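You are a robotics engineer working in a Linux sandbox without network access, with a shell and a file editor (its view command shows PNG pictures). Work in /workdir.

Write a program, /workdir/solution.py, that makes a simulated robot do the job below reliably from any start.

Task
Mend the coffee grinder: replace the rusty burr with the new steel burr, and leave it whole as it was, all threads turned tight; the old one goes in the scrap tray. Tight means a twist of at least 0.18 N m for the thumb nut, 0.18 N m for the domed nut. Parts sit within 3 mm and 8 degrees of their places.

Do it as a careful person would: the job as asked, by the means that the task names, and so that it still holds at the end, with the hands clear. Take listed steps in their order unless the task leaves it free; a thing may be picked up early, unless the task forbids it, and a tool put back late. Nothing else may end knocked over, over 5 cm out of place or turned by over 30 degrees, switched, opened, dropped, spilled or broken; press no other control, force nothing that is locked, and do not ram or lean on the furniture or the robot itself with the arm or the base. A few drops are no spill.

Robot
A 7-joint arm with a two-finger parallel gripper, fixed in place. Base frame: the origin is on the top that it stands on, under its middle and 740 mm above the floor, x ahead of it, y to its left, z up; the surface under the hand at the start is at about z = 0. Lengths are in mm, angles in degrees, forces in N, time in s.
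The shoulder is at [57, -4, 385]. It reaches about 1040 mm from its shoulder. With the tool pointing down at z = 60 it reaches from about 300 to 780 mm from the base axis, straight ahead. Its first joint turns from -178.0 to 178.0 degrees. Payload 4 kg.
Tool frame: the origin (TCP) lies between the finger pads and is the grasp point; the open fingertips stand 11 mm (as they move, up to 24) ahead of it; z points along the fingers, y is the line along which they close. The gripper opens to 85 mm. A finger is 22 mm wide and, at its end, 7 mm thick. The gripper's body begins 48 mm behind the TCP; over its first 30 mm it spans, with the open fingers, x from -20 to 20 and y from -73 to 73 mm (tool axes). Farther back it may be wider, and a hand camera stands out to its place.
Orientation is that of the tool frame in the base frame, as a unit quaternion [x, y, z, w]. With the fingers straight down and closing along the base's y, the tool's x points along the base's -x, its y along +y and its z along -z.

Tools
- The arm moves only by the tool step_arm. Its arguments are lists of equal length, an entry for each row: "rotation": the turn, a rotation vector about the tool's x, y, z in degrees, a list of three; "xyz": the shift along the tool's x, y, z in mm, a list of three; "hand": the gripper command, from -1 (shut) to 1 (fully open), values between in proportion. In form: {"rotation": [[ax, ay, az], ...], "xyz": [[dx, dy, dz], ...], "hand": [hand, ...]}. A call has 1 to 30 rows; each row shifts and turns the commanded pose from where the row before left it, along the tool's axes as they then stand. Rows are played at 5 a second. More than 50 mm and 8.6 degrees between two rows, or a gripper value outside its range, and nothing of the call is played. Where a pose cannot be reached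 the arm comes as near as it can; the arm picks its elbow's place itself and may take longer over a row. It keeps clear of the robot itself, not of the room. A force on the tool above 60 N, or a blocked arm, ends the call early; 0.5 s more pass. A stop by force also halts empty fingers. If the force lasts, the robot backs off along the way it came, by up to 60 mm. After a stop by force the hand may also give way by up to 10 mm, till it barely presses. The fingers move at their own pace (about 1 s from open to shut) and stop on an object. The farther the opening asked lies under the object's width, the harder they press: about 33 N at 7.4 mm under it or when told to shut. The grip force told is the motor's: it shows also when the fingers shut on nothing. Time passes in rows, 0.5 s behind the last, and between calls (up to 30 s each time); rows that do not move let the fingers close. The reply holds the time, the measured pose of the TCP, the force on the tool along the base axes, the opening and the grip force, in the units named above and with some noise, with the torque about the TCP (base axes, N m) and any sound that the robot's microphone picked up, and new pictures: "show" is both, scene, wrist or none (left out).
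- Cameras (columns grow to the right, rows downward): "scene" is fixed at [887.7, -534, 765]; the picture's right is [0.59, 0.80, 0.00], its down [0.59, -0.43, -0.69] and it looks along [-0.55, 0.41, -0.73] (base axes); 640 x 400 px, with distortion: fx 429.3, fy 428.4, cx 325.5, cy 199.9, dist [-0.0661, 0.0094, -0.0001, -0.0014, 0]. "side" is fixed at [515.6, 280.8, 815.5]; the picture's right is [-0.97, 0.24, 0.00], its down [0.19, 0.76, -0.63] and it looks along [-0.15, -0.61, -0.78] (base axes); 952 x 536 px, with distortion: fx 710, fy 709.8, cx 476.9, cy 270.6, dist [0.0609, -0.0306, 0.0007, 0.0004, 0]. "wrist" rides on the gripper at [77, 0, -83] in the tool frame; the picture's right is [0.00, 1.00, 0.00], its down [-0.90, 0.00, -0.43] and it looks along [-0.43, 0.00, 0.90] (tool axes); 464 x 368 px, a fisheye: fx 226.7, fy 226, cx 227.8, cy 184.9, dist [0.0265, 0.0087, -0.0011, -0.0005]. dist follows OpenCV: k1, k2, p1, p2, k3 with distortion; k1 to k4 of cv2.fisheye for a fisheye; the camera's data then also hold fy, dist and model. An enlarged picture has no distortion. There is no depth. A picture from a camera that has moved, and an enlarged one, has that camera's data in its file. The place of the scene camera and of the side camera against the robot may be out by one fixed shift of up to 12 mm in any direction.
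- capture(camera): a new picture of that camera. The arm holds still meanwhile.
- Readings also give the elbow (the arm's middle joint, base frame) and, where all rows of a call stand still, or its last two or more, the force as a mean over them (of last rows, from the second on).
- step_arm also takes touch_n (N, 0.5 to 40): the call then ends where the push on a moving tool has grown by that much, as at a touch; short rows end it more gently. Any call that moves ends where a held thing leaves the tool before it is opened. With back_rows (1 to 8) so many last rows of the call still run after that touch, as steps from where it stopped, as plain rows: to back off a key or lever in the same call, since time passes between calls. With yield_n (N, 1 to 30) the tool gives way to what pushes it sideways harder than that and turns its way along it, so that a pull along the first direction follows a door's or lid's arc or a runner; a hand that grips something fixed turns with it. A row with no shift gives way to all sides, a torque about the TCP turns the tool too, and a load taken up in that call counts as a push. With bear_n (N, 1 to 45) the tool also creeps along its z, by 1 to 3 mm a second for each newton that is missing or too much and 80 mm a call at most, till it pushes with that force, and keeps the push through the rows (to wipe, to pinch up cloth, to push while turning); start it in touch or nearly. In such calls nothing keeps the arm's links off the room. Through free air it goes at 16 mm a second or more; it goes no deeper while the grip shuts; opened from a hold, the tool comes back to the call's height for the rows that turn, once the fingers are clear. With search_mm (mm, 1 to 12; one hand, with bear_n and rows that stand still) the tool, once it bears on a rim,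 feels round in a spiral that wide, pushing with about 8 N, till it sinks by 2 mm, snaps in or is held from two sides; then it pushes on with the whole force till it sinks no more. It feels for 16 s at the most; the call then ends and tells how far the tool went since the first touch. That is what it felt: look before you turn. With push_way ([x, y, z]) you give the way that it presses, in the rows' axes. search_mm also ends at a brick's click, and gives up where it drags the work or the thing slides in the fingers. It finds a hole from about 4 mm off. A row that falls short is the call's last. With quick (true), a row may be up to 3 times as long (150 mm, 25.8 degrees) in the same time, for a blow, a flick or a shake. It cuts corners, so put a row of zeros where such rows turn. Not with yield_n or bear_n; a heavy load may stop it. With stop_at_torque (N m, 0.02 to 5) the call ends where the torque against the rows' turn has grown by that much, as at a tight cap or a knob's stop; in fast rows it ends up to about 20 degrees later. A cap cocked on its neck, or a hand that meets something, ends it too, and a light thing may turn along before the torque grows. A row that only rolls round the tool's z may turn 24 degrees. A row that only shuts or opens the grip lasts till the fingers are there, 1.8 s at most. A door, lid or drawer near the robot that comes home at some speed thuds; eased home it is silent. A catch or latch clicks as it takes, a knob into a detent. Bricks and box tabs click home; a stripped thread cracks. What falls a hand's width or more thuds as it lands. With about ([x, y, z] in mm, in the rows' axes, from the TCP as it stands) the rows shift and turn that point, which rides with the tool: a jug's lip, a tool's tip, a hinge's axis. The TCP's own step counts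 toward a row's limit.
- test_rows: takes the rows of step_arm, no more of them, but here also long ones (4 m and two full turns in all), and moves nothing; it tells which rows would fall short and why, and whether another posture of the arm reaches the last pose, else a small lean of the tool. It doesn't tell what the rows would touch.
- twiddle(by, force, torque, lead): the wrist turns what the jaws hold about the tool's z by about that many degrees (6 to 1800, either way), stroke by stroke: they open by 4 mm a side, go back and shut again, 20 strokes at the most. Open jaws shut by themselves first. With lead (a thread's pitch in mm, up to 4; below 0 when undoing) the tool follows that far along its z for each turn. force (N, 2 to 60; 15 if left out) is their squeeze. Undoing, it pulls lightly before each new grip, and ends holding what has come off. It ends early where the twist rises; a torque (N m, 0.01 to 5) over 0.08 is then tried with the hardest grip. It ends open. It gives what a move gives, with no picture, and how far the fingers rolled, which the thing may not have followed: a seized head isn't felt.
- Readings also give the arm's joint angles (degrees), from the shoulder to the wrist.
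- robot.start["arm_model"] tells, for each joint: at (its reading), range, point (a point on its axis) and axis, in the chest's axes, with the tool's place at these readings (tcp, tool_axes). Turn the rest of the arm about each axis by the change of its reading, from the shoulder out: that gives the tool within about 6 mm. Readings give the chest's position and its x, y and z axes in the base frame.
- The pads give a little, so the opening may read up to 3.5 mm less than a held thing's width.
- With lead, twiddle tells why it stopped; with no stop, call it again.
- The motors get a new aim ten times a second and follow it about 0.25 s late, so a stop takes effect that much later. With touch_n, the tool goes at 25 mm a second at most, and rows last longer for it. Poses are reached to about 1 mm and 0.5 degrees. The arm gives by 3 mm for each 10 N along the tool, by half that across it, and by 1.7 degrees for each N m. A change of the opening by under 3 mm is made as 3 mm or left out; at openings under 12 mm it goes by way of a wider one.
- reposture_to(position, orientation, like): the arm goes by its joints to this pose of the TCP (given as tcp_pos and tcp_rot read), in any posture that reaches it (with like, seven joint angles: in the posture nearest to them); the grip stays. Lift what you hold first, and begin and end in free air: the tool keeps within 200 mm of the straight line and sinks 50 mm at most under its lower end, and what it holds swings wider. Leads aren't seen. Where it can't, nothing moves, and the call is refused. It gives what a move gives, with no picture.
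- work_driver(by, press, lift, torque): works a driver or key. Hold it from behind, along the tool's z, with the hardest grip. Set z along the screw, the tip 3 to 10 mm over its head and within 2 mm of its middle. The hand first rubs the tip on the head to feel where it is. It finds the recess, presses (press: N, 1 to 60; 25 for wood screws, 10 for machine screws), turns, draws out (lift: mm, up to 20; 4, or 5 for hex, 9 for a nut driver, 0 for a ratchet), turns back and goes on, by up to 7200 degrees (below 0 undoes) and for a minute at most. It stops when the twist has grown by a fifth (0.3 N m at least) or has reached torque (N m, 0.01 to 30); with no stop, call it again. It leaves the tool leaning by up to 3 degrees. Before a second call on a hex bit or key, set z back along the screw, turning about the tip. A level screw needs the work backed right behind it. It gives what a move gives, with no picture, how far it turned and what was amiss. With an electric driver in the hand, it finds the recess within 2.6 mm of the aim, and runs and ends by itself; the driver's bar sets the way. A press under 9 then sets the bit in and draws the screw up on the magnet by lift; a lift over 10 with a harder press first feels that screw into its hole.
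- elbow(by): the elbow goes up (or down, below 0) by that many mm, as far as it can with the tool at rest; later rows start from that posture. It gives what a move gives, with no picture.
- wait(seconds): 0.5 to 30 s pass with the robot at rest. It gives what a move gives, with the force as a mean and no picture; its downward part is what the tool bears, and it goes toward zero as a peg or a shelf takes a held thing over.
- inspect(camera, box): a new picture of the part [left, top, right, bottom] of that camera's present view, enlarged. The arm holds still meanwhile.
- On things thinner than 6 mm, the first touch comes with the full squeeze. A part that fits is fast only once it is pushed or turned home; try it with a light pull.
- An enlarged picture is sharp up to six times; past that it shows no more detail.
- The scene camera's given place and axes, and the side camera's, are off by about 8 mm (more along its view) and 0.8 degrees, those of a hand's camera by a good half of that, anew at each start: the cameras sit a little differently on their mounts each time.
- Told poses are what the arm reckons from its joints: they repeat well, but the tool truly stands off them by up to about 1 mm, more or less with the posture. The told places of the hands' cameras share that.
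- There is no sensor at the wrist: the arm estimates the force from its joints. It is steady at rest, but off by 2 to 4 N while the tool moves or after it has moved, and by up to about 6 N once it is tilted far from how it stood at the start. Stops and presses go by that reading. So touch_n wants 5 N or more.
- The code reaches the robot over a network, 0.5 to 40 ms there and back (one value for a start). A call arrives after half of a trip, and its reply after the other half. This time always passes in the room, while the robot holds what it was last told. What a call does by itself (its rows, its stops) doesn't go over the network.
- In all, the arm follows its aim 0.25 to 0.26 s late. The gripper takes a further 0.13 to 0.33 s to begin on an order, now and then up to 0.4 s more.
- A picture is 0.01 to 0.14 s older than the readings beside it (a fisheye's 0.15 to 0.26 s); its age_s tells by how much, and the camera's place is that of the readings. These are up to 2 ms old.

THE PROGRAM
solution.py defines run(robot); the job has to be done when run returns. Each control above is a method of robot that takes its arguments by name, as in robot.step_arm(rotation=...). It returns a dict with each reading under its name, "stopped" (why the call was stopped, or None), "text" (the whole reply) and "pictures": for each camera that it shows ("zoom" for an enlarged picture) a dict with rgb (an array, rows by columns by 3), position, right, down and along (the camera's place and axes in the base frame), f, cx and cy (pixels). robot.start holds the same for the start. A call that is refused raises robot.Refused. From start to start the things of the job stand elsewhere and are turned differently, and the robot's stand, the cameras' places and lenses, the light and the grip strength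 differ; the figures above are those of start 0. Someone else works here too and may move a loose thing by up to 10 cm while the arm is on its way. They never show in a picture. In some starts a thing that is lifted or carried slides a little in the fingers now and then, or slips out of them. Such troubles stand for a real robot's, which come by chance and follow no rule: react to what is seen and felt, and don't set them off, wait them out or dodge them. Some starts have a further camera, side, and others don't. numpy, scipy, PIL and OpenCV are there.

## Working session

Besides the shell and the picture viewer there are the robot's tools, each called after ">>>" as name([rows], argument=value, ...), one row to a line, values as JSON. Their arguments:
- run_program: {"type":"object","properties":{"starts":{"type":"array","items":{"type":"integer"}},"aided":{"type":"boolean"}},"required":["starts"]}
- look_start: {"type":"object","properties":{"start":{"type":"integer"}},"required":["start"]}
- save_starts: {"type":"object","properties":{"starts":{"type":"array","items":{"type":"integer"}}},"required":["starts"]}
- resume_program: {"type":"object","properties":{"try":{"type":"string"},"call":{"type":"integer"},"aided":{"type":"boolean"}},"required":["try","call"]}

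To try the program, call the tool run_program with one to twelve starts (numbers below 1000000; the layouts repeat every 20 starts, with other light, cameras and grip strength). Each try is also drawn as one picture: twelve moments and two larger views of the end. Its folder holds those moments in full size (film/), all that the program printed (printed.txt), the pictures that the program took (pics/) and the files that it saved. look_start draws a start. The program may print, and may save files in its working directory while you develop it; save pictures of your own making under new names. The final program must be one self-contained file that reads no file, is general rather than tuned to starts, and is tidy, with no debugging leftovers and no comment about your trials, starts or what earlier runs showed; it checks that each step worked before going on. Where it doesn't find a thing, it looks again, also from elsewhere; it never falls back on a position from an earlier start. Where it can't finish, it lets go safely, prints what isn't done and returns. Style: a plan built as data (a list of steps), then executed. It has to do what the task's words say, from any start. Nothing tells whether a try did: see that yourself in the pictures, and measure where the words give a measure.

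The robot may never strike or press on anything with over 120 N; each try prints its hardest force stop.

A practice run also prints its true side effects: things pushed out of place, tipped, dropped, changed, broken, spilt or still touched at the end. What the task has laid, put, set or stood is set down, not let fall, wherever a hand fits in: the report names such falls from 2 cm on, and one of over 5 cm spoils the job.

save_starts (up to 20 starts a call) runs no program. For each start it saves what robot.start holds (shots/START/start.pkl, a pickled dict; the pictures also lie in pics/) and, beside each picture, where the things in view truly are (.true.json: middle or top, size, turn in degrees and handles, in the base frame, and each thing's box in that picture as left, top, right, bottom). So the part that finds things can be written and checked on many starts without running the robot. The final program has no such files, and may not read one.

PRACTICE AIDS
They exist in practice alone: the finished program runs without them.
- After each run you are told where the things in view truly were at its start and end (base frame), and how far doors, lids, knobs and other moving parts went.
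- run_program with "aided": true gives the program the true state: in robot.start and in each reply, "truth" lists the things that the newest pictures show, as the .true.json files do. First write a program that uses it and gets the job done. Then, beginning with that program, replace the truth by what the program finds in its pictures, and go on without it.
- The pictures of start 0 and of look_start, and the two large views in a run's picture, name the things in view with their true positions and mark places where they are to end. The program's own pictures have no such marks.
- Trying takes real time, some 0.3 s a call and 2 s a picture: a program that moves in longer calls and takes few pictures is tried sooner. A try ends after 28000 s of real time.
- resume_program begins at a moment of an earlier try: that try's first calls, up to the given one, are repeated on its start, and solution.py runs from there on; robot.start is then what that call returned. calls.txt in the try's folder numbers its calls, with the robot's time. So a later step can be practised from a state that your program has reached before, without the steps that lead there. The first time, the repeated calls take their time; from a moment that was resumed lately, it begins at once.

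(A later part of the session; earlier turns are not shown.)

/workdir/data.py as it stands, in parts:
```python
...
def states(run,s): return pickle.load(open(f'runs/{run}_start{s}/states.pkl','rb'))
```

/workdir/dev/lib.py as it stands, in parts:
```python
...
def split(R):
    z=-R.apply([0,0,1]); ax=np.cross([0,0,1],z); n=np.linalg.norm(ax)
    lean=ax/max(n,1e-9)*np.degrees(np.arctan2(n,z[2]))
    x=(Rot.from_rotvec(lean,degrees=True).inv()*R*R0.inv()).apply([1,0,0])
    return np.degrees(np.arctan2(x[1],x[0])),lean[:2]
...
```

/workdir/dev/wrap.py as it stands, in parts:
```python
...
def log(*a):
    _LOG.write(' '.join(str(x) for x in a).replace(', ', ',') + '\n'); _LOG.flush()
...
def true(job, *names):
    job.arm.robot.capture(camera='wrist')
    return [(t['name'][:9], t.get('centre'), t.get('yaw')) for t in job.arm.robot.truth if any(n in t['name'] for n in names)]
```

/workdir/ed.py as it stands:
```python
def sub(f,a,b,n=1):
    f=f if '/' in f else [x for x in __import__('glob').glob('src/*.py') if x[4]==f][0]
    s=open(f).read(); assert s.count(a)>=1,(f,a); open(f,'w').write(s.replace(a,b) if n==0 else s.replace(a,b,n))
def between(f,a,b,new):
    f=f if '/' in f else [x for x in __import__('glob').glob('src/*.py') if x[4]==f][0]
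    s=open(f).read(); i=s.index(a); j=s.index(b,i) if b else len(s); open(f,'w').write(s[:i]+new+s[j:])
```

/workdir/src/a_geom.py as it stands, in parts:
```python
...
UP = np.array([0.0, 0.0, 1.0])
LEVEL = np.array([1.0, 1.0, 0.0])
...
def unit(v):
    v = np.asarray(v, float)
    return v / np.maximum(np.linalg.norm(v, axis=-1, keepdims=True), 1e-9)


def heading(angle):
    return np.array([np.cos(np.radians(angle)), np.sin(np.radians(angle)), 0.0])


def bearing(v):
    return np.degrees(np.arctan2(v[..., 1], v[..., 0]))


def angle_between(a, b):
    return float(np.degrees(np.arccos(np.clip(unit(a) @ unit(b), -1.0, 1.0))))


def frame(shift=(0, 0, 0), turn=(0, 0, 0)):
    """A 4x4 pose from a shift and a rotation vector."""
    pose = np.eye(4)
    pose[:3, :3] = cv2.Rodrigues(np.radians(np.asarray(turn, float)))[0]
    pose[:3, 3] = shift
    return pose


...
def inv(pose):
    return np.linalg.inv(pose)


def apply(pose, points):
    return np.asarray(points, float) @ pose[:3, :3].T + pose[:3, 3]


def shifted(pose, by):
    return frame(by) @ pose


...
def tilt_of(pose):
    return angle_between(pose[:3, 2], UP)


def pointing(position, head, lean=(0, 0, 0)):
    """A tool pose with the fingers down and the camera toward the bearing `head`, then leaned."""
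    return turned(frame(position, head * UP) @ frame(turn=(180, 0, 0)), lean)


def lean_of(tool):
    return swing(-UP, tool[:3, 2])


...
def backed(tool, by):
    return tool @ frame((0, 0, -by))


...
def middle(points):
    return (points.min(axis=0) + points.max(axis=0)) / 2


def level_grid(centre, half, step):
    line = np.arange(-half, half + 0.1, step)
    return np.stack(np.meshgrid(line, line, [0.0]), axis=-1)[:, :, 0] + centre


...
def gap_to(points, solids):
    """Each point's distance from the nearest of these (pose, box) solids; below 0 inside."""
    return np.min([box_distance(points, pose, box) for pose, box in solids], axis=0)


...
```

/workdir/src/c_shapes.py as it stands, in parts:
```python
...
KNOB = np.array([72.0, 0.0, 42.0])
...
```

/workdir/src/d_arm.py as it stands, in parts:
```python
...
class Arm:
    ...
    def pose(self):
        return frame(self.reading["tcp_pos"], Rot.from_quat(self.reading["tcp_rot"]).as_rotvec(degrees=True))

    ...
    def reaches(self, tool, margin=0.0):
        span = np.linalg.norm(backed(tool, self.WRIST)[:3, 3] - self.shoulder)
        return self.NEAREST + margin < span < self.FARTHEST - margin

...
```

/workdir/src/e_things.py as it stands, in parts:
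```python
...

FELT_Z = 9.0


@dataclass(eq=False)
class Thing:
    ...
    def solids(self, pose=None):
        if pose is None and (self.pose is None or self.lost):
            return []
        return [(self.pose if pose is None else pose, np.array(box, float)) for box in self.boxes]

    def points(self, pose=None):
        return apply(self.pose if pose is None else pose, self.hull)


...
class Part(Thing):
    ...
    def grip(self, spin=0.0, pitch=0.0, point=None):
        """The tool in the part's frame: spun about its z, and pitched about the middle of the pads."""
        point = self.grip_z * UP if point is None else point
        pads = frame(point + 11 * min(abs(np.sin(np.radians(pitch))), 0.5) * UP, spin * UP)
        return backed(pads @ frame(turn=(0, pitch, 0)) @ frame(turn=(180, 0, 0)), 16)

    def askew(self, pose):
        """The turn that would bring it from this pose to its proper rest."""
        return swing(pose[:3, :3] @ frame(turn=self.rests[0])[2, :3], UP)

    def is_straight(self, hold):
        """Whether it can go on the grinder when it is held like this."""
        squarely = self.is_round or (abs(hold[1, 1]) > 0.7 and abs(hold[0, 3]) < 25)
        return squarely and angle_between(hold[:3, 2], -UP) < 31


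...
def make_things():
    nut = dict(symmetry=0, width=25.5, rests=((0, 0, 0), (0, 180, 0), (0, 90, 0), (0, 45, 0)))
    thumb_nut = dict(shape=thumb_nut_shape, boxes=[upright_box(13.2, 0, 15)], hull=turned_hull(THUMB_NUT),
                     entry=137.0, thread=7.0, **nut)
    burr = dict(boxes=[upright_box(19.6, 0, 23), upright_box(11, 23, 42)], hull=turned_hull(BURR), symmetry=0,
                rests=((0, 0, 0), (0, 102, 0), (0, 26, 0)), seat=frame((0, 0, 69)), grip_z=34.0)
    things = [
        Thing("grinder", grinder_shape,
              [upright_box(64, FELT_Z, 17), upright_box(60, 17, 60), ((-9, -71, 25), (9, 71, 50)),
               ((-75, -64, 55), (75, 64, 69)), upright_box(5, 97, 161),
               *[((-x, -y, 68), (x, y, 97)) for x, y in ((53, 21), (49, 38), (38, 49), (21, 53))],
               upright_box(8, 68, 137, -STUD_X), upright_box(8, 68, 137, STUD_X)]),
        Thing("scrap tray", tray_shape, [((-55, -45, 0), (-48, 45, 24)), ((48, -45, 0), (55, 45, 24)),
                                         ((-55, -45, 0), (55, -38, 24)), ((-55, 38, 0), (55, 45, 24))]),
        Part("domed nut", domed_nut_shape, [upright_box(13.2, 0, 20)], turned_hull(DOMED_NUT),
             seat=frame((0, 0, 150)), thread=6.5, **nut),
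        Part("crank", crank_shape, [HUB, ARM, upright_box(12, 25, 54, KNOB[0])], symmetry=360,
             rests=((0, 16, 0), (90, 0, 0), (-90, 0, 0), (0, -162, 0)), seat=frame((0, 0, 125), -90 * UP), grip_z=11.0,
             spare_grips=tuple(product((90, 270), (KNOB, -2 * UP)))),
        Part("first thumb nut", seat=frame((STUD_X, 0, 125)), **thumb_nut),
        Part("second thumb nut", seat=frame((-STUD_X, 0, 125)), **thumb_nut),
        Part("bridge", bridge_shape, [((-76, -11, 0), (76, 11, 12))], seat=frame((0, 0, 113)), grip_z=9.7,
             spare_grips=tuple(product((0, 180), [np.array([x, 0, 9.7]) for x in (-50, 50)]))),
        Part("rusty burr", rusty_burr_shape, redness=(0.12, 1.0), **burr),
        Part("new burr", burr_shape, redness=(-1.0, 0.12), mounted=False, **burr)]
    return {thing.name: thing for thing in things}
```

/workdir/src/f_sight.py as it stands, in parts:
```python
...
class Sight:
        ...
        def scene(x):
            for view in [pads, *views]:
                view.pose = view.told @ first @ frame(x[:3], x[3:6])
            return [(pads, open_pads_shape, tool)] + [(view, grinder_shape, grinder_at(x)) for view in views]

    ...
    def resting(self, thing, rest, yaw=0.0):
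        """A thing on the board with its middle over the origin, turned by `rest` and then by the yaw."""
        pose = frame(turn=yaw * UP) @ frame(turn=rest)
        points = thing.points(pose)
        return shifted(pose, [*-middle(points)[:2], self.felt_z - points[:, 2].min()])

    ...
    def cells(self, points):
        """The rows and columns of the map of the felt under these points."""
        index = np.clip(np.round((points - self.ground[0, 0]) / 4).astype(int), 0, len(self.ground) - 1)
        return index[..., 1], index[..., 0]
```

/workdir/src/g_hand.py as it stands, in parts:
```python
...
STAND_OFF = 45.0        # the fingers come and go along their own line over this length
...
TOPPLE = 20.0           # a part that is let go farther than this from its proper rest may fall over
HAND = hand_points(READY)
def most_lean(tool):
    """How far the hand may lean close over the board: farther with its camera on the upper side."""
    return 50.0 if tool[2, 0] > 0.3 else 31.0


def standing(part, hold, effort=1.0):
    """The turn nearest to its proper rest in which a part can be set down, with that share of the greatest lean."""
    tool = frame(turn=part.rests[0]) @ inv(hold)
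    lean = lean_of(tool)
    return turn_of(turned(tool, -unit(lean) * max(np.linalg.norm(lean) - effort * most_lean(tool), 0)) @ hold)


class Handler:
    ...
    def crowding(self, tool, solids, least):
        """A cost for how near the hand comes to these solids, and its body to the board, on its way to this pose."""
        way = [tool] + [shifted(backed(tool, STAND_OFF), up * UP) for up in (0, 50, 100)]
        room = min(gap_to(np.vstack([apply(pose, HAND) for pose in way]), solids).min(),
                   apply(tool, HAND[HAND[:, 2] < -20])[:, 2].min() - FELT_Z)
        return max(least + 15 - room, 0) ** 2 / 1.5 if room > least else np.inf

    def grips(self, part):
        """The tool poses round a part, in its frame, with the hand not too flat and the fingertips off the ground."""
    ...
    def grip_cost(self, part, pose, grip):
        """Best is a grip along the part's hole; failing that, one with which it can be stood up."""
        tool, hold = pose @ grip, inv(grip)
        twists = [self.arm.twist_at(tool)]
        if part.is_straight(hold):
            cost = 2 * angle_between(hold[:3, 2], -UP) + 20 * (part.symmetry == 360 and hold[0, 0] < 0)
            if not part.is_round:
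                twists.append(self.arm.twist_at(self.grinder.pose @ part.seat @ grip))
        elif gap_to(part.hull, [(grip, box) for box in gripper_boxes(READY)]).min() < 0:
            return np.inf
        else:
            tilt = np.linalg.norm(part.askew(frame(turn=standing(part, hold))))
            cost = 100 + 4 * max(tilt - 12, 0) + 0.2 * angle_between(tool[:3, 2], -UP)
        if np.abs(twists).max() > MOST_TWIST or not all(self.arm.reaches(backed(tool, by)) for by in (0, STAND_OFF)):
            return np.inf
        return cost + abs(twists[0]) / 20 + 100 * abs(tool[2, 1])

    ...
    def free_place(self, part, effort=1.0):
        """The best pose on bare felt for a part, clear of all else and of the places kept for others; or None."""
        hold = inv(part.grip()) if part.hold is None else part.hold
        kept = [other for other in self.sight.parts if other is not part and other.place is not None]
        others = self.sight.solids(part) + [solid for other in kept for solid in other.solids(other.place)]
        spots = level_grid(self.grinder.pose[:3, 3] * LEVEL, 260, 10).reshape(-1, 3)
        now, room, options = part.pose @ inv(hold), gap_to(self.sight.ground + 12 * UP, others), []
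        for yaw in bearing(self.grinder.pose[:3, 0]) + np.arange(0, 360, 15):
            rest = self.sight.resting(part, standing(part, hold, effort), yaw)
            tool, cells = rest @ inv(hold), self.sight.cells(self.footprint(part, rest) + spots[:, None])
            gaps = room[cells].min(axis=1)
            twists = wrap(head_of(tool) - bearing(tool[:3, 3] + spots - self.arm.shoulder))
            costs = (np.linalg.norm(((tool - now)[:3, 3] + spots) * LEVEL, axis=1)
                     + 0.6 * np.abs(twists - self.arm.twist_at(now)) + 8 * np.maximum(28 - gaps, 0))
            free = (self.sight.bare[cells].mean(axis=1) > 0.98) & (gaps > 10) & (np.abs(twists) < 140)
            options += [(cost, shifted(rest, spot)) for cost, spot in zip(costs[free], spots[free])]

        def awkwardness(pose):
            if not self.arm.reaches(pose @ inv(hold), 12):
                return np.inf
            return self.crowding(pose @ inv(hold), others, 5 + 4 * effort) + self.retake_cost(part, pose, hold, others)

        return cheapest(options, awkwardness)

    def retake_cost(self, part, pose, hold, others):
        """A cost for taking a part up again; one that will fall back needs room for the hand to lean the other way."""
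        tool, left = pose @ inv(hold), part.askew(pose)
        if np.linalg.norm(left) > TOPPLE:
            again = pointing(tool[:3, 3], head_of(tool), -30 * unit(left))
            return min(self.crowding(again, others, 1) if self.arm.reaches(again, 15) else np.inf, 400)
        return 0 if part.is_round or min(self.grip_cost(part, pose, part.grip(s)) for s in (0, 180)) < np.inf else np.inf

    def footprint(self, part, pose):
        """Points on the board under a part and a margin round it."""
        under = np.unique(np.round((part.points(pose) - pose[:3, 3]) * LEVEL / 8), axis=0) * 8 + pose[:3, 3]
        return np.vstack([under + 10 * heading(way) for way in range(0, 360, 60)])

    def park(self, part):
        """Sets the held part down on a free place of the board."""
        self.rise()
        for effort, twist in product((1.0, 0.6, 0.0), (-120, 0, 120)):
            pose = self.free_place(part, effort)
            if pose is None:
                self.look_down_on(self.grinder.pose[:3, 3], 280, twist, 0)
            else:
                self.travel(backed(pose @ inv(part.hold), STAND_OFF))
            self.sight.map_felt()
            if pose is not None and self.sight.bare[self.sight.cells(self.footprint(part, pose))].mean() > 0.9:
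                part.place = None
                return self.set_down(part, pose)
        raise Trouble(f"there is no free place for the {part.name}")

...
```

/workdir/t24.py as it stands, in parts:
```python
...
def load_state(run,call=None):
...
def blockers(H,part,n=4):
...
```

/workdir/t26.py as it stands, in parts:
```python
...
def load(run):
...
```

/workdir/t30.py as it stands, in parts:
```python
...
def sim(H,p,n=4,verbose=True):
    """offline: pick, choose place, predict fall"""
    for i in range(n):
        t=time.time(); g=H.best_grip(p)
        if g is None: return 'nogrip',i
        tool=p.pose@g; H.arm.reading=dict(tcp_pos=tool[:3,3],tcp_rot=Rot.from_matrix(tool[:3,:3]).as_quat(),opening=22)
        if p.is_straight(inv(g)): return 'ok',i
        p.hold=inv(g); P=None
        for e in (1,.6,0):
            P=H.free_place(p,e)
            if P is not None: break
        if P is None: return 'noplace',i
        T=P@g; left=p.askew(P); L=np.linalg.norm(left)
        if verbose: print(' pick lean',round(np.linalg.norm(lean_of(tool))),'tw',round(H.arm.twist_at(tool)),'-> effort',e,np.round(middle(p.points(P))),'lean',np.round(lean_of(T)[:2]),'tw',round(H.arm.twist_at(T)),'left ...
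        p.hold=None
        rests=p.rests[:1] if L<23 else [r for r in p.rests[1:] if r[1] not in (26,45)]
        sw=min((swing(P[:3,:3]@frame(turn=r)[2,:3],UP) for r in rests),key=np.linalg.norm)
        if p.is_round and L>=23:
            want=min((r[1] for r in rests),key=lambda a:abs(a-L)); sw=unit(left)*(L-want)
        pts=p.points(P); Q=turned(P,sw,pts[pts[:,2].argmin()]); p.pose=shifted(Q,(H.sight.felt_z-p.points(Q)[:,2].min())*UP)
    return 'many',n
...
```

```bash
cd /workdir && cat > /tmp/e4.py <<'E'
from ed import *
between('g','    def retake_cost(','    def footprint(','''    def retake_cost(self, part, pose, hold, others):
        """A cost for taking a part up again; one that will fall back needs room for the hand to lean the other way."""
        pads, left = backed(pose @ inv(hold), -PADS), part.askew(pose)
        if np.linalg.norm(left) < TOPPLE:
            easy = part.is_round or any(self.grip_cost(part, pose, part.grip(spin)) < np.inf for spin in (0, 180))
            return 0.0 if easy else np.inf
        axis = unit(pads[:3, 1] * LEVEL) * np.sign(pads[:3, 1] @ left)
        again = backed(pointing(pads[:3, 3] + 25 * np.cross(UP, axis), bearing(pads[:3, 1]) + 90, -30 * axis), PADS)
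        return min(self.crowding(again, others, 1) if self.arm.reaches(backed(again, STAND_OFF), 10) else np.inf, 400)

''')
sub('e','frame(turn=(180, 0, 0)), 16)','frame(turn=(180, 0, 0)), PADS)')
sub('e','''FELT_Z = 9.0
''','''FELT_Z = 9.0
PADS = 16.0             # the part of the pads that grips lies this far ahead of the TCP
''')
E
PYTHONPATH=/workdir python3 /tmp/e4.py; awk 'length>120' src/*.py; python3 t30.py; cat > t31.py <<'E'
from t30 import *
import glob,io,contextlib,collections
from multiprocessing import Pool
cv2.setNumThreads(1)
def one(a):
    run,seed,name=a; rng=np.random.default_rng(seed)
    S=pickle.load(open(f'runs/{run}/states.pkl','rb'))
    calls=[int(l.split()[-1]) for l in open(f'runs/{run}/log.txt') if l.startswith('==') and name in l and 'check' not in l]
    with contextlib.redirect_stdout(io.StringIO()): H=load_state(run,calls[seed%2 *-1])
    p=H.things[name]; p.lost=False; p.mounted=False
    rests=[r for r in p.rests[1:] if r[1] not in (26,45)]
    while True:
        p.pose=shifted(H.sight.resting(p,rests[rng.integers(len(rests))],rng.uniform(0,360)),H.grinder.pose[:3,3]*LEVEL+rng.uniform(90,200)*heading(rng.uniform(0,360)))
        if gap_to(p.points(),H.sight.solids(p)).min()>1 and H.sight.bare[H.sight.cells(p.points())].mean()>.7: break
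    start=np.round(apply(inv(H.grinder.pose),middle(p.points()))); gap=gap_to(p.points(),H.sight.solids(p)).min(); t=time.time(); T=round(tilt_of(p.pose))
    return (run,seed,start[:2].tolist(),T,round(gap),sim(H,p,6,False),round(time.time()-t))
if __name__=='__main__':
    runs=[f[5:-11] for f in sorted(glob.glob('runs/020*/states.pkl')+glob.glob('runs/024*/states.pkl')) if 'mended' in open(f[:-10]+'printed.txt').read()]
    R=Pool(2).map(one,[(r,i*2+k,sys.argv[1]) for i,r in enumerate(runs) for k in (0,1)],1)
    print(collections.Counter(r[5] for r in R), max(r[6] for r in R))
    for r in R:
        if r[5][0]!='ok': print(r)
E
OMP_NUM_THREADS=1 timeout 550 python3 t31.py crank
```

```text
[0, 50, 158, 187, 312, 432, 461, 487, 531, 576, 744, 914, 929, 1393, 1481, 1843, 2318, 2793]
 pick lean 30 tw 165 -> effort 1 [ 637. -175.   30.] lean [50. -7.] tw 120 left 11 1s
('ok', 1)
 pick lean 10 tw -14 -> effort 1 [ 597. -145.   32.] lean [-41. -28.] tw -55 left 30 6s
 pick lean 30 tw -53 -> effort 1 [ 627. -185.   30.] lean [-38. -32.] tw -48 left 11 1s
('ok', 2)
Counter({('many', 6): 11, ('ok', 1): 8, ('ok', 2): 7, ('nogrip', 0): 7, ('nogrip', 1): 4, ('ok', 4): 1}) 121
('020_start36', 0, [94.0, 8.0], 162, 5, ('many', 6), 69)
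('020_start36', 1, [64.0, -121.0], 90, 13, ('many', 6), 115)
('020_start37', 2, [-150.0, -62.0], 162, 6, ('nogrip', 1), 3)
('020_start37', 3, [-155.0, -88.0], 162, 66, ('nogrip', 1), 3)
('020_start38', 5, [-21.0, -136.0], 90, 41, ('many', 6), 121)
('020_start39', 6, [-75.0, -141.0], 90, 50, ('many', 6), 35)
('020_start40', 8, [30.0, -121.0], 162, 36, ('many', 6), 61)
('020_start41', 10, [-73.0, 77.0], 162, 9, ('nogrip', 0), 0)
('020_start41', 11, [-89.0, -128.0], 90, 28, ('nogrip', 0), 0)
('020_start42', 12, [133.0, -128.0], 90, 40, ('nogrip', 0), 1)
('020_start42', 13, [106.0, 99.0], 162, 13, ('nogrip', 0), 1)
('020_start43', 14, [-129.0, -106.0], 90, 31, ('many', 6), 119)
('020_start48', 16, [116.0, -33.0], 162, 1, ('nogrip', 0), 1)
('020_start49', 18, [-164.0, -50.0], 162, 16, ('nogrip', 1), 2)
('020_start50', 21, [188.0, 62.0], 162, 21, ('many', 6), 85)
('024_start45', 23, [72.0, 122.0], 90, 17, ('many', 6), 10)
('024_start53', 28, [87.0, -91.0], 162, 23, ('many', 6), 18)
('024_start54', 30, [-98.0, 21.0], 90, 9, ('many', 6), 59)
('024_start54', 31, [-93.0, 135.0], 90, 48, ('many', 6), 12)
('024_start61', 34, [-177.0, -6.0], 90, 29, ('nogrip', 0), 0)
('024_start61', 35, [-173.0, -85.0], 90, 53, ('nogrip', 0), 0)
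('024_start71', 37, [-18.0, -138.0], 162, 39, ('nogrip', 1), 2)
```

```bash
cd /workdir && cat > t32.py <<'E'
import t31,sys
from t31 import *
def sim2(H,p,n,v):
    print('  grinder',np.round(H.grinder.pose[:2,3]),'part',np.round(middle(p.points())[:2]),round(bearing(p.pose[:3,0])))
    r=sim(H,p,N,True)
    if r[0]=='nogrip':
        print('  at',np.round(middle(p.points())),round(tilt_of(p.pose)),len(list(H.grips(p))),sum(c<np.inf for c,g in H.grips(p))); blockers(H,p,1)
    return r
t31.sim=sim2; N=3
for a in sys.argv[2:]:
    r,s=a.split(':'); print(one((r,int(s),sys.argv[1])))
E
OMP_NUM_THREADS=1 python3 t32.py crank 020_start37:3 020_start41:11 020_start42:12 024_start61:35 024_start71:37 024_start45:23 024_start54:31 020_start39:6 024_start53:28
```

```text
  grinder [ 477. -197.] part [ 322. -285.] -95
 pick lean 22 tw -145 -> effort 1 [ 327. -297.   55.] lean [ 25. -19.] tw -133 left 129 3s
  at [ 344. -273.   29.] 162 156 39
   ((np.float64(-1.6), 'second thumb nut', 0, np.int64(0), [-45.0, -6.0, -90.0]), 641, 22)
('020_start37', 3, [-155.0, -88.0], 162, 66, ('nogrip', 1), 4)
  grinder [684. -54.] part [837. -26.] 180
  at [837. -26.  21.] 90 246 0
('020_start41', 11, [-89.0, -128.0], 90, 28, ('nogrip', 0), 1)
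  grinder [655.  25.] part [839.  28.] -37
  at [839.  28.  21.] 90 246 34
   ((np.float64(-3.0), 'grinder', 3, np.int64(0), [20.0, 51.0, -31.0]), 335, 10)
('020_start42', 12, [133.0, -128.0], 90, 40, ('nogrip', 0), 2)
  grinder [683. -53.] part [ 865. -116.] 165
  at [ 865. -116.   21.] 90 246 0
('024_start61', 35, [-173.0, -85.0], 90, 53, ('nogrip', 0), 1)
  grinder [447. 481.] part [585. 464.] -65
 pick lean 22 tw -18 -> effort 1 [577. 401.  55.] lean [29. 12.] tw -50 left 129 2s
  at [566. 429.  29.] 162 156 9
   ((np.float64(-4.6), 'grinder', 8, np.int64(0), [-45.0, 19.0, -76.0]), 564, 40)
('024_start71', 37, [-18.0, -138.0], 162, 39, ('nogrip', 1), 2)
  grinder [447. 481.] part [325. 553.] -102
 pick lean 30 tw 102 -> effort 1 [337. 481.  31.] lean [ -8. -49.] tw -54 left 11 1s
 pick lean 22 tw -60 -> effort 1 [337. 531.  28.] lean [-16. -16.] tw -62 left 0 2s
 pick lean 20 tw -63 -> effort 1 [337. 531.  28.] lean [-16. -12.] tw -63 left 0 2s
('024_start45', 23, [72.0, 122.0], 90, 17, ('many', 3), 5)
  grinder [585.  23.] part [423.  51.] 24
 pick lean 30 tw 101 -> effort 1 [505. 103.  31.] lean [-29. -41.] tw -65 left 11 2s
 pick lean 22 tw -58 -> effort 1 [505. 103.  28.] lean [ -0. -22.] tw -57 left 0 2s
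 pick lean 22 tw -57 -> effort 1 [505. 103.  28.] lean [ -0. -22.] tw -57 left 0 2s
('024_start54', 31, [-93.0, 135.0], 90, 48, ('many', 3), 6)
  grinder [ 430. -144.] part [ 357. -286.] -5
 pick lean 6 tw 135 -> effort 1 [ 340. -294.   32.] lean [50.  2.] tw 129 left 34 5s
 pick lean 6 tw 126 -> effort 1 [ 340. -294.   32.] lean [50.  2.] tw 129 left 34 6s
 pick lean 6 tw 126 -> effort 1 [ 340. -294.   32.] lean [50.  2.] tw 129 left 34 6s
('020_start39', 6, [-75.0, -141.0], 90, 50, ('many', 3), 17)
  grinder [377. -45.] part [ 467. -134.] -162
 pick lean 30 tw -60 -> effort 1 [217. -45.  49.] lean [-48. -13.] tw -106 left 101 7s
 pick lean 30 tw -69 -> effort 1 [237. -45.  31.] lean [ 33. -38.] tw 47 left 11 5s
 pick lean 35 tw 52 -> effort 1 [ 247. -105.   29.] lean [ 23. -27.] tw 50 left 0 3s
('024_start53', 28, [87.0, -91.0], 162, 23, ('many', 3), 14)
```

```bash
cd /workdir && for n in "domed nut" "first thumb nut" "new burr"; do echo $n; OMP_NUM_THREADS=1 timeout 280 python3 t31.py "$n" | cut -c1-120; done
```

```text
domed nut
first thumb nut
new burr
Still running in the background as job /tmp/bash_jobs.1000/3c2ebe759e54 (pid 5249).
```

```bash
cd /workdir && kill -- -$(cat /tmp/bash_jobs.1000/3c2ebe759e54/pid); OMP_NUM_THREADS=1 timeout 300 python3 t32.py "domed nut" 020_start37:3 020_start41:11 020_start42:12 024_start61:35 024_start71:37 024_start45:23
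```

```text
(no output)
```

```bash
cd /workdir && pkill -f t31.py; OMP_NUM_THREADS=1 timeout 200 python3 -u t32.py "domed nut" 020_start37:3 020_start41:11 020_start42:12 024_start61:35 024_start71:37 024_start45:23
```

```text
  grinder [ 477. -197.] part [ 323. -285.] 85
 pick lean 18 tw 131 -> effort 1 [ 317. -267.   21.] lean [50. -0.] tw 137 left 30 3s
 pick lean 30 tw 133 -> effort 1 [ 307. -227.   20.] lean [50. -0.] tw 134 left 10 1s
('020_start37', 3, [-155.0, -88.0], 90, 75, ('ok', 2), 4)
  grinder [684. -54.] part [838. -26.] 0
 pick lean 24 tw 47 -> effort 1 [634. 166.  22.] lean [-31.  -0.] tw 73 left 125 27s
 pick lean 34 tw 75 -> effort 1 [634. 166.  21.] lean [-31.  -0.] tw 73 left 25 2s
 pick lean 30 tw 76 -> effort 1 [634. 176.  21.] lean [-31.  -0.] tw 73 left 29 5s
('020_start41', 11, [-89.0, -128.0], 180, 56, ('many', 3), 33)
  grinder [654.  25.] part [599. -76.] -54
 pick lean 28 tw -120 -> effort 1 [544.  75.  23.] lean [-48. -13.] tw -86 left 102 56s
 pick lean 15 tw -84 -> effort 1 [544.  75.  22.] lean [-48. -13.] tw -85 left 42 55s
```

```bash
cd /workdir && ls shots | tr '\n' ' '; python3 - <<'E'
import glob,json,numpy as np
for s in range(20):
    T={}
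    for f in glob.glob(f'shots/{s}/**/*.true.json',recursive=True):
        d=json.load(open(f)); d=d if isinstance(d,list) else d.get('things',d)
        for t in d:
            if 'centre' in t: T[t['name'],tuple(t['centre'])]=t
    b=[t for t in T.values() if 'board' in t['name']]
    if not b: print(s,'?'); continue
    b=b[0]; a=np.radians(b['yaw']); R=np.array([[np.cos(a),np.sin(a)],[-np.sin(a),np.cos(a)]])
    o=[]
    for t in T.values():
        if any(k in t['name'] for k in ('burr','bridge','crank','nut','scrap','board','blue coffee')): continue
        p=R@(np.array(t['centre'][:2])-b['centre'][:2]); d=np.linalg.norm(np.maximum(np.abs(p)-[240,170],0))
        if d<350: o.append((t['name'],round(d),t['foot_top_z'][1]))
    print(s,b['centre'][:2],b['yaw'],o)
E
```

```text
0 1 10 11 12 13 14 15 16 17 18 19 2 3 4 5 6 7 8 9 0 [480.0, -215.0] 0.0 []
1 ?
2 ?
3 ?
4 ?
5 ?
6 [430.0, -15.0] 0.0 []
7 [668.0, 11.0] 45.0 []
8 [480.0, -215.0] 0.0 []
9 [668.0, 11.0] 45.0 []
10 [187.0, -421.0] -45.0 []
11 ?
12 ?
13 [380.0, -65.0] 0.0 []
14 ?
15 [668.0, 11.0] 45.0 []
16 [430.0, -115.0] 0.0 []
17 [480.0, -215.0] 0.0 []
18 ?
19 ?
```

```bash
cd /workdir && python3 - <<'E'
import glob,cv2,numpy as np
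ims=[cv2.resize(cv2.imread(glob.glob(f'shots/{s}/pics/*scene.png')[0]),(320,200)) for s in range(20)]
cv2.imwrite('v/a.png',np.vstack([np.hstack(ims[i:i+4]) for i in range(0,20,4)]))
E
```

```text
(no output)
```

View /workdir/v/a.png

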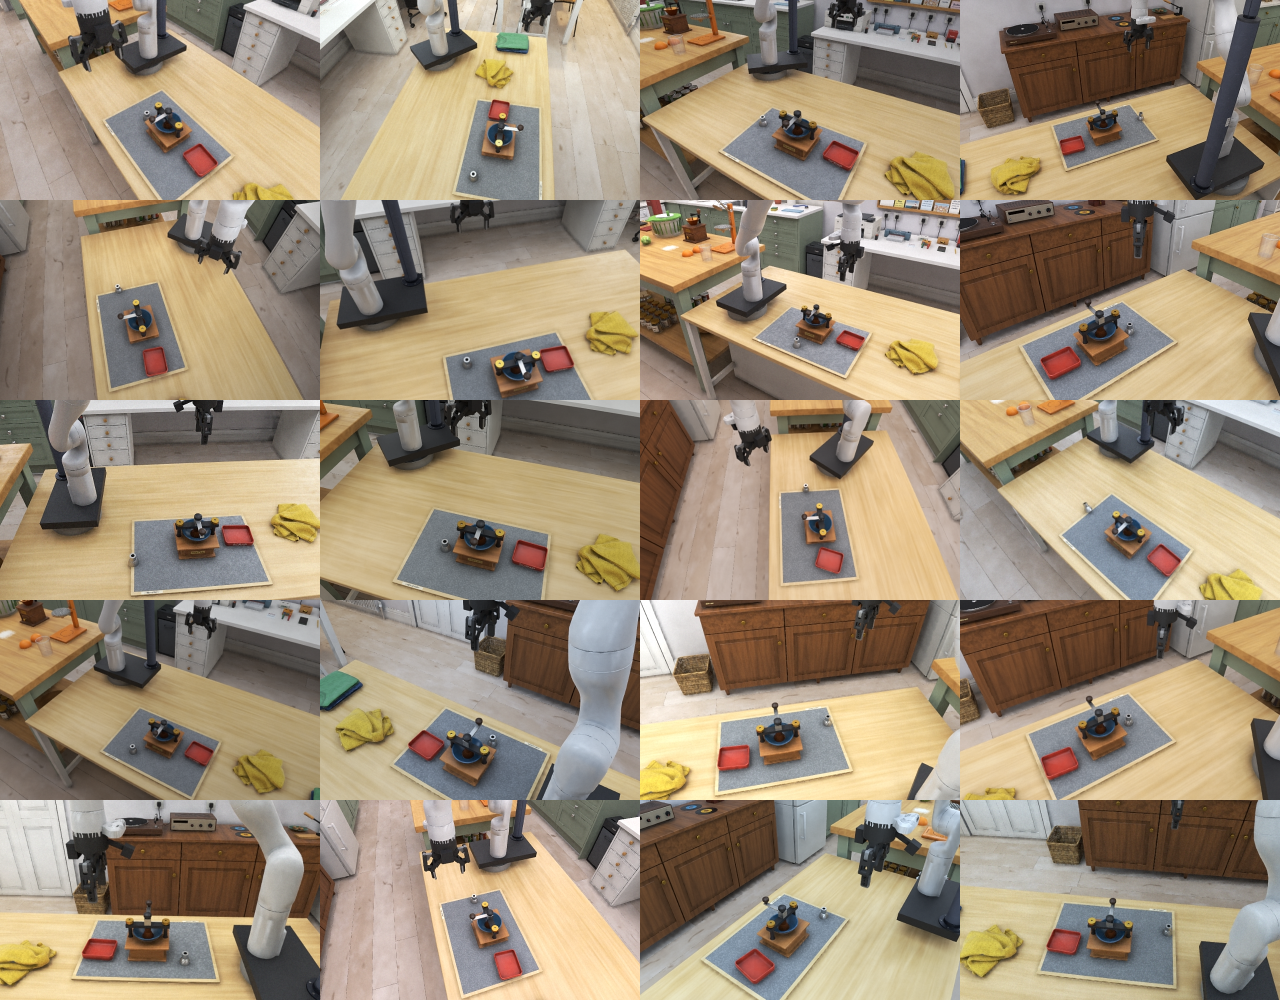

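```bash
cd /workdir && python3 - <<'E'
import pickle
s=pickle.load(open('shots/0/start.pkl','rb')); m=s['arm_model']
for k in m: print(k,m[k])
E
cat > /tmp/e5.py <<'E'
from ed import *
between('g','    def retake_cost(','    def footprint(','''    def retake_cost(self, part, pose, hold, others):
        """A cost for taking a part up again; one that will fall back needs room for the hand to lean the other way."""
        pads, left = backed(pose @ inv(hold), -PADS), part.askew(pose)
        if np.linalg.norm(left) > TOPPLE:
            axis = unit(pads[:3, 1] * LEVEL) * np.sign(pads[:3, 1] @ left)
            tool = backed(pointing(pads[:3, 3] + 25 * np.cross(UP, axis), bearing(pads[:3, 1]) + 90, -16 * axis), PADS)
            return min(self.crowding(tool, others, 1), 300) if self.arm.reaches(backed(tool, STAND_OFF), 10) else 300
        if part.is_round:
            return 0.0
        grips = [grip for grip in (part.grip(0), part.grip(180)) if self.grip_cost(part, pose, grip) < np.inf]
        return min((self.crowding(pose @ grip, others, 1) for grip in grips), default=np.inf)

''')
sub('g','return 50.0 if tool[2, 0] > 0.3','return 62.0 if tool[2, 0] > 0.3')
sub('g','''        spots = level_grid(self.grinder.pose[:3, 3] * LEVEL, 260, 10).reshape(-1, 3)
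''','''        spots = level_grid(self.grinder.pose[:3, 3] * LEVEL, 260, 10 if part.is_straight(hold) else 20).reshape(-1, 3)
''')
sub('d','''        span = np.linalg.norm(backed(tool, self.WRIST)[:3, 3] - self.shoulder)
        return self.NEAREST + margin < span < self.FARTHEST - margin''','''        """Whether the wrist is near enough to the shoulder, and clear of it and of the column under it."""
        span = backed(tool, self.WRIST)[:3, 3] - self.shoulder
        clear = np.linalg.norm([*span[:2], max(span[2], 0)]) > self.NEAREST + margin
        return clear and np.linalg.norm(span) < self.FARTHEST - margin''')
sub('e','spare_grips=tuple(product((90, 270), (KNOB, -2 * UP)))),','spare_grips=(*product((90, 270), [-2 * UP]), *product((72, 90, 108, 252, 270, 288), [KNOB]))),')
E
PYTHONPATH=/workdir python3 /tmp/e5.py; awk 'length>120' src/*.py; python3 - <<'E'
s=open('/workdir/t30.py').read()
s=s.replace("if r[1] not in (26,45)]\n        sw","if r[1] not in (26,45) and not (r[1]==-162 and L<140)]\n        sw").replace("if L<23 else","if L<(29 if p.is_round else 23) else").replace("p.is_round and L>=23","p.is_round and L>=29")
open('/workdir/t30.py','w').write(s)
E
OMP_NUM_THREADS=1 timeout 560 python3 t31.py crank
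```

```text
at [-37.07, 26.62, 15.82, 70.47, -7.1, 83.88, -127.92]
range [[-175.0, 175.0], [-126.0, 126.0], [-175.0, 175.0], [2.0, 145.0], [-175.0, 175.0], [-117.0, 117.0], [-175.0, 175.0]]
point [[60.0, 0.0, -128.3], [56.8, -4.3, 0.0], [128.1, -66.2, 188.1], [208.3, -119.1, 375.4], [340.7, -278.5, 352.2], [405.6, -361.4, 340.9], [405.7, -361.1, 173.4]]
axis [[0.0, 0.0, 1.0], [0.6028, 0.7979, 0.0], [-0.3575, 0.2701, -0.894], [0.7744, 0.6207, -0.1222], [-0.6114, 0.784, 0.1075], [0.7886, 0.6149, 0.0006], [0.0001, -0.0011, 1.0]]
slides [False, False, False, False, False, False, False]
tcp [405.7, -361.0, 31.4]
tool_axes [[-1.0, -0.0005, 0.0001], [-0.0005, 1.0, 0.0011], [-0.0001, 0.0011, -1.0]]
Counter({('ok', 2): 14, ('many', 6): 10, ('ok', 1): 10, ('nogrip', 0): 4}) 54
('020_start36', 0, [94.0, 8.0], 162, 5, ('many', 6), 17)
('020_start36', 1, [64.0, -121.0], 90, 13, ('many', 6), 54)
('020_start38', 4, [-125.0, -42.0], 162, 18, ('many', 6), 20)
('020_start38', 5, [-21.0, -136.0], 90, 41, ('many', 6), 54)
('020_start39', 6, [-75.0, -141.0], 90, 50, ('many', 6), 37)
('020_start40', 8, [30.0, -121.0], 162, 36, ('many', 6), 44)
('020_start41', 10, [-73.0, 77.0], 162, 9, ('nogrip', 0), 0)
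('020_start42', 12, [133.0, -128.0], 90, 40, ('many', 6), 12)
('020_start48', 16, [116.0, -33.0], 162, 1, ('nogrip', 0), 2)
('020_start50', 21, [188.0, 62.0], 162, 21, ('many', 6), 49)
('024_start45', 22, [-160.0, -118.0], 90, 17, ('many', 6), 24)
('024_start55', 32, [43.0, 124.0], 162, 36, ('many', 6), 35)
('024_start61', 34, [-177.0, -6.0], 90, 29, ('nogrip', 0), 2)
('024_start61', 35, [-173.0, -85.0], 90, 53, ('nogrip', 0), 1)
```

```bash
cd /workdir && OMP_NUM_THREADS=1 python3 -u t32.py crank 020_start36:0 020_start36:1 020_start38:4 020_start39:6 020_start42:12 024_start45:22 024_start55:32 024_start61:35
```

```text
  grinder [431. -97.] part [525. -87.] -83
 pick lean 30 tw 8 -> effort 1 [271. -97.  47.] lean [ 53. -32.] tw 55 left 89 1s
 pick lean 34 tw -112 -> effort 1 [ 271. -137.   34.] lean [ 26. -17.] tw -107 left 26 2s
 pick lean 18 tw -117 -> effort 1 [ 271. -157.   33.] lean [ 24. -20.] tw -105 left 42 3s
('020_start36', 0, [94.0, 8.0], 162, 5, ('many', 3), 7)
  grinder [432. -99.] part [ 496. -220.] 112
 pick lean 10 tw -130 -> effort 0.6 [ 572. -219.   32.] lean [-28.  25.] tw -125 left 43 9s
 pick lean 10 tw -124 -> effort 0.6 [ 572. -219.   32.] lean [-28.  25.] tw -125 left 43 9s
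 pick lean 10 tw -124 -> effort 0.6 [ 572. -219.   32.] lean [-28.  25.] tw -125 left 43 9s
('020_start36', 1, [64.0, -121.0], 90, 13, ('many', 3), 26)
  grinder [445. 481.] part [487. 356.] 39
 pick lean 62 tw 101 -> effort 1 [465. 321.  29.] lean [-11. -29.] tw 139 left 88 2s
 pick lean 10 tw -42 -> effort 0.6 [485. 341.  32.] lean [-11. -35.] tw -39 left 43 4s
 pick lean 10 tw -36 -> effort 0.6 [485. 341.  32.] lean [-11. -35.] tw -39 left 43 3s
('020_start38', 4, [-125.0, -42.0], 162, 18, ('many', 3), 9)
  grinder [ 430. -144.] part [ 357. -286.] -5
 pick lean 6 tw 135 -> effort 0.6 [ 330. -264.   31.] lean [37.  1.] tw 127 left 47 6s
 pick lean 6 tw 125 -> effort 0.6 [ 330. -264.   31.] lean [37.  1.] tw 127 left 47 6s
 pick lean 6 tw 125 -> effort 0.6 [ 330. -264.   31.] lean [37.  1.] tw 127 left 47 6s
('020_start39', 6, [-75.0, -141.0], 90, 50, ('many', 3), 19)
  grinder [655.  25.] part [839.  28.] -37
 pick lean 23 tw 53 -> effort 1 [835.  45.  36.] lean [ 39. -48.] tw 23 left 37 2s
 pick lean 25 tw 33 -> effort 1 [835.  45.  37.] lean [ 38. -49.] tw 21 left 40 2s
 pick lean 25 tw 32 -> effort 1 [835.  45.  37.] lean [ 38. -49.] tw 21 left 40 2s
('020_start42', 12, [133.0, -128.0], 90, 40, ('many', 3), 6)
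  grinder [446. 480.] part [564. 321.] 165
 pick lean 18 tw -138 -> effort 0.6 [446. 320.  33.] lean [ -6. -37.] tw -64 left 36 4s
 pick lean 18 tw -62 -> effort 0.6 [446. 320.  33.] lean [  3. -37.] tw -48 left 36 4s
 pick lean 18 tw -47 -> effort 0.6 [446. 320.  33.] lean [  3. -37.] tw -48 left 36 4s
('024_start45', 22, [-160.0, -118.0], 90, 17, ('many', 3), 12)
  grinder [655.  25.] part [596. 143.] 26
 pick lean 62 tw -90 -> effort 1 [ 615. -155.   29.] lean [31.  3.] tw -83 left 88 1s
 pick lean 6 tw 99 -> effort 0.6 [ 595. -155.   32.] lean [36. 11.] tw 111 left 47 5s
 pick lean 10 tw 109 -> effort 0.6 [ 595. -155.   32.] lean [35. 11.] tw 112 left 43 7s
('024_start55', 32, [43.0, 124.0], 162, 36, ('many', 3), 13)
  grinder [683. -53.] part [ 865. -116.] 165
  at [ 865. -116.   21.] 90 528 71
   ((np.float64(-3.0), 'grinder', 3, np.int64(0), [20.0, -73.0, -38.0]), 402, 41)
('024_start61', 35, [-173.0, -85.0], 90, 53, ('nogrip', 0), 4)
```

```bash
cd /workdir && python3 - <<'E'
from t30 import *
H=load_state('028_start29',929)
for name,pt,spin in (('crank',KNOB,90),('crank',-2*UP,90),('domed nut',None,0),('new burr',None,0)):
  p=H.things[name]
  for pitch in (-80,80,-96,96):
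    g=p.grip(spin,pitch,pt); o=[]
    if (frame(turn=p.rests[0])@g)[2,0]<0: continue
    for e in (1,.93,.85,.8):
        P=H.sight.resting(p,standing(p,inv(g),e)); T=P@g; B=HAND[HAND[:,2]<-20]; z=apply(T,B)[:,2]-H.sight.felt_z
        o.append((round(np.linalg.norm(lean_of(T))),round(z.min()),np.round(B[z.argmin()]).astype(int).tolist(),round(apply(T,HAND)[:,2].min()-H.sight.felt_z)))
    print(name,pt,pitch,o)
E
```

```text
[0, 50, 158, 187, 312, 432, 461, 487, 531, 576, 744, 914, 929, 1393, 1481, 1843, 2318, 2793]
crank [72.  0. 42.] -80 [(62, 22, [-20, 73, -38], 12), (58, 27, [-20, 73, -38], 13), (53, 33, [-20, 73, -38], 13), (50, 37, [-20, 73, -38], 13)]
crank [72.  0. 42.] -96 [(62, 19, [-20, 73, -38], 9), (58, 24, [-20, 73, -38], 9), (53, 28, [-20, 73, -38], 8), (50, 31, [-20, 73, -38], 8)]
crank [-0. -0. -2.] -80 [(62, 0, [-20, 73, -38], -11), (58, 5, [-20, 73, -38], -10), (53, 12, [-20, 73, -38], -9), (50, 16, [-20, 73, -38], -8)]
crank [-0. -0. -2.] -96 [(62, 2, [-20, 73, -38], -8), (58, 7, [-20, 73, -38], -8), (53, 14, [-20, 73, -38], -7), (50, 17, [-20, 73, -38], -6)]
domed nut None -80 [(62, 21, [-45, -45, -76], 4), (58, 26, [-20, 22, -31], 4), (53, 30, [-20, 22, -31], 4), (50, 33, [-20, 22, -31], 4)]
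domed nut None -96 [(62, 21, [-45, -45, -76], 4), (58, 26, [-20, 22, -31], 4), (53, 30, [-20, 22, -31], 3), (50, 32, [-20, 22, -31], 3)]
new burr None -80 [(62, 47, [-45, -45, -76], 30), (58, 52, [-20, 22, -31], 30), (53, 57, [-20, 22, -31], 31), (50, 60, [-20, 22, -31], 31)]
new burr None -96 [(62, 47, [-45, -45, -76], 30), (58, 52, [-20, 22, -31], 30), (53, 55, [-20, 22, -31], 29), (50, 57, [-20, 22, -31], 28)]
```

```bash
cd /workdir && cat > /tmp/e6.py <<'E'
from ed import *
sub('g','return 62.0 if tool[2, 0] > 0.3','return 68.0 if tool[2, 0] > 0.3')
sub('g','''            tilt = np.linalg.norm(part.askew(frame(turn=standing(part, hold))))
            cost = 100 + 4 * max(tilt - 12, 0) + 0.2 * angle_between(tool[:3, 2], -UP)''','''            stood = frame(turn=standing(part, hold))
            fall = max(part.points(stood)[:, 2].min() - apply(stood @ grip, HAND)[:, 2].min(), 0)
            tilt = np.linalg.norm(part.askew(stood))
            cost = 100 + 4 * max(tilt - 12, 0) + 12 * fall + 0.5 * angle_between(tool[:3, 2], -UP)''')
sub('g','product((1.0, 0.6, 0.0), (-120, 0, 120))','product((1.0, 0.8, 0.5, 0.0), (-120, 0, 120))')
E
PYTHONPATH=/workdir python3 /tmp/e6.py; sed -i 's/for e in (1,.6,0)/for e in (1,.8,.5,0)/' t30.py; OMP_NUM_THREADS=1 timeout 560 python3 t31.py crank
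```

```text
Counter({('ok', 2): 17, ('ok', 1): 13, ('nogrip', 0): 4, ('many', 6): 2, ('ok', 5): 1, ('ok', 3): 1}) 25
('020_start41', 10, [-73.0, 77.0], 162, 9, ('nogrip', 0), 0)
('020_start42', 12, [133.0, -128.0], 90, 40, ('many', 6), 14)
('020_start48', 16, [116.0, -33.0], 162, 1, ('nogrip', 0), 2)
('024_start45', 22, [-160.0, -118.0], 90, 17, ('many', 6), 25)
('024_start61', 34, [-177.0, -6.0], 90, 29, ('nogrip', 0), 2)
('024_start61', 35, [-173.0, -85.0], 90, 53, ('nogrip', 0), 1)
```

```bash
cd /workdir && OMP_NUM_THREADS=1 python3 -u t32.py crank 020_start41:10 020_start42:12 024_start45:22 020_start48:16 024_start61:34; (for n in "domed nut" "first thumb nut" "new burr"; do echo $n; OMP_NUM_THREADS=1 timeout 900 python3 t31.py "$n" | cut -c1-120; done > t31.txt 2>&1 &) ; sleep 500; cat t31.txt
```

```text
  grinder [683. -54.] part [ 680. -160.] 156
  at [ 680. -160.   29.] 162 438 6
   ((np.float64(-6.4), 'domed nut', 0, np.int64(0), [-14.0, 35.0, 10.0]), 565, 41)
('020_start41', 10, [-73.0, 77.0], 162, 9, ('nogrip', 0), 1)
  grinder [655.  25.] part [839.  28.] -37
 pick lean 23 tw 53 -> effort 1 [855.  65.  35.] lean [ 43. -53.] tw 21 left 31 2s
 pick lean 28 tw 34 -> effort 1 [835.  65.  37.] lean [ 53. -42.] tw 33 left 38 3s
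 pick lean 23 tw 44 -> effort 1 [855.  65.  35.] lean [ 43. -53.] tw 21 left 31 3s
('020_start42', 12, [133.0, -128.0], 90, 40, ('many', 3), 7)
  grinder [446. 480.] part [564. 321.] 165
 pick lean 10 tw -138 -> effort 0.8 [446. 320.  32.] lean [  3. -54.] tw -50 left 26 4s
 pick lean 10 tw -49 -> effort 0.8 [446. 320.  32.] lean [  3. -54.] tw -50 left 26 4s
 pick lean 10 tw -49 -> effort 0.8 [446. 320.  32.] lean [  3. -54.] tw -50 left 26 4s
('024_start45', 22, [-160.0, -118.0], 90, 17, ('many', 3), 13)
  grinder [ 481. -193.] part [ 597. -227.] -38
  at [ 597. -227.   29.] 162 438 111
   ((np.float64(-2.0), 'scrap tray', 3, np.int64(0), [-5.0, 35.0, 10.0]), 582, 38)
('020_start48', 16, [116.0, -33.0], 162, 1, ('nogrip', 0), 4)
  grinder [682. -53.] part [ 811. -173.] 174
  at [ 811. -173.   21.] 90 576 102
   ((np.float64(-1.1), 'second thumb nut', 0, np.int64(0), [98.0, -25.0, -61.0]), 375, 38)
('024_start61', 34, [-177.0, -6.0], 90, 29, ('nogrip', 0), 5)
domed nut
Counter({('ok', 2): 11, ('ok', 1): 11, ('ok', 0): 8, ('nogrip', 0): 6, ('ok', 3): 1, ('many', 6): 1}) 120
('020_start36', 0, [94.0, 10.0], 90, 8, ('nogrip', 0), 7)
('020_start48', 16, [-58.0, 82.0], 90, 6, ('nogrip', 0), 2)
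('020_start49', 19, [109.0, -51.0], 90, 19, ('nogrip', 0), 4)
('024_start45', 23, [68.0, -79.0], 180, 2, ('nogrip', 0), 10)
('024_start54', 31, [84.0, -43.0], 90, 9, ('nogrip', 0), 5)
('024_start61', 34, [-19.0, 115.0], 180, 33, ('many', 6), 120)
('024_start71', 36, [93.0, 50.0], 180, 13, ('nogrip', 0), 11)
first thumb nut
```

```bash
cd /workdir && sleep 300; cat t31.txt | tail -n +10; OMP_NUM_THREADS=1 python3 -u t32.py "domed nut" 020_start36:0 020_start48:16 020_start49:19 024_start54:31 024_start71:36 024_start61:34 | grep -v "^('"
```

```text
first thumb nut
Counter({('ok', 2): 10, ('ok', 1): 9, ('nogrip', 0): 8, ('ok', 0): 8, ('ok', 3): 2, ('many', 6): 1}) 77
('020_start36', 0, [94.0, 8.0], 90, 9, ('nogrip', 0), 7)
('020_start37', 3, [-155.0, -88.0], 90, 5, ('nogrip', 0), 6)
('020_start41', 10, [-41.0, 97.0], 90, 6, ('nogrip', 0), 5)
('020_start48', 16, [-58.0, 82.0], 90, 6, ('nogrip', 0), 2)
('020_start49', 19, [109.0, -50.0], 90, 18, ('nogrip', 0), 3)
('024_start45', 23, [67.0, -79.0], 180, 3, ('nogrip', 0), 9)
('024_start54', 31, [84.0, -42.0], 90, 11, ('nogrip', 0), 5)
('024_start61', 34, [-19.0, 115.0], 180, 8, ('many', 6), 77)
('024_start71', 36, [93.0, 50.0], 180, 13, ('nogrip', 0), 12)
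new burr
  grinder [431. -95.] part [525. -85.] 97
  at [525. -85.  22.] 90 438 435
   ((np.float64(-5.9), 'grinder', 3, np.int64(0), [-7.0, 32.0, -31.0]), 185, 52)
  grinder [ 480. -195.] part [ 422. -113.] 155
  at [ 422. -113.   22.] 90 438 117
   ((np.float64(-0.5), 'grinder', 3, np.int64(0), [14.0, 35.0, -2.0]), 284, 23)
  grinder [655.  18.] part [767.  62.] -27
  at [767.  62.  22.] 90 438 209
   ((np.float64(-1.8), 'grinder', 3, np.int64(0), [20.0, -51.0, -20.0]), 418, 20)
  grinder [584.  22.] part [674.  52.] -116
  at [674.  52.  22.] 90 438 312
   ((np.float64(-6.0), 'grinder', 3, np.int64(0), [20.0, 73.0, -38.0]), 357, 37)
  grinder [445. 480.] part [395. 573.] -91
  at [395. 573.  19.] 180 1368 714
   ((np.float64(-1.6), 'scrap tray', 0, np.int64(0), [14.0, 35.0, 10.0]), 609, 12)
  grinder [682. -53.] part [ 615. -148.] 134
 pick lean 28 tw -90 -> effort 0.8 [ 622. -153.   23.] lean [ 38. -38.] tw 62 left 98 25s
 pick lean 18 tw 60 -> effort 1 [ 682. -193.   22.] lean [ 48. -48.] tw 63 left 40 13s
 pick lean 33 tw 66 -> effort 1 [ 682. -193.   22.] lean [ 34. -59.] tw 48 left 52 13s
```

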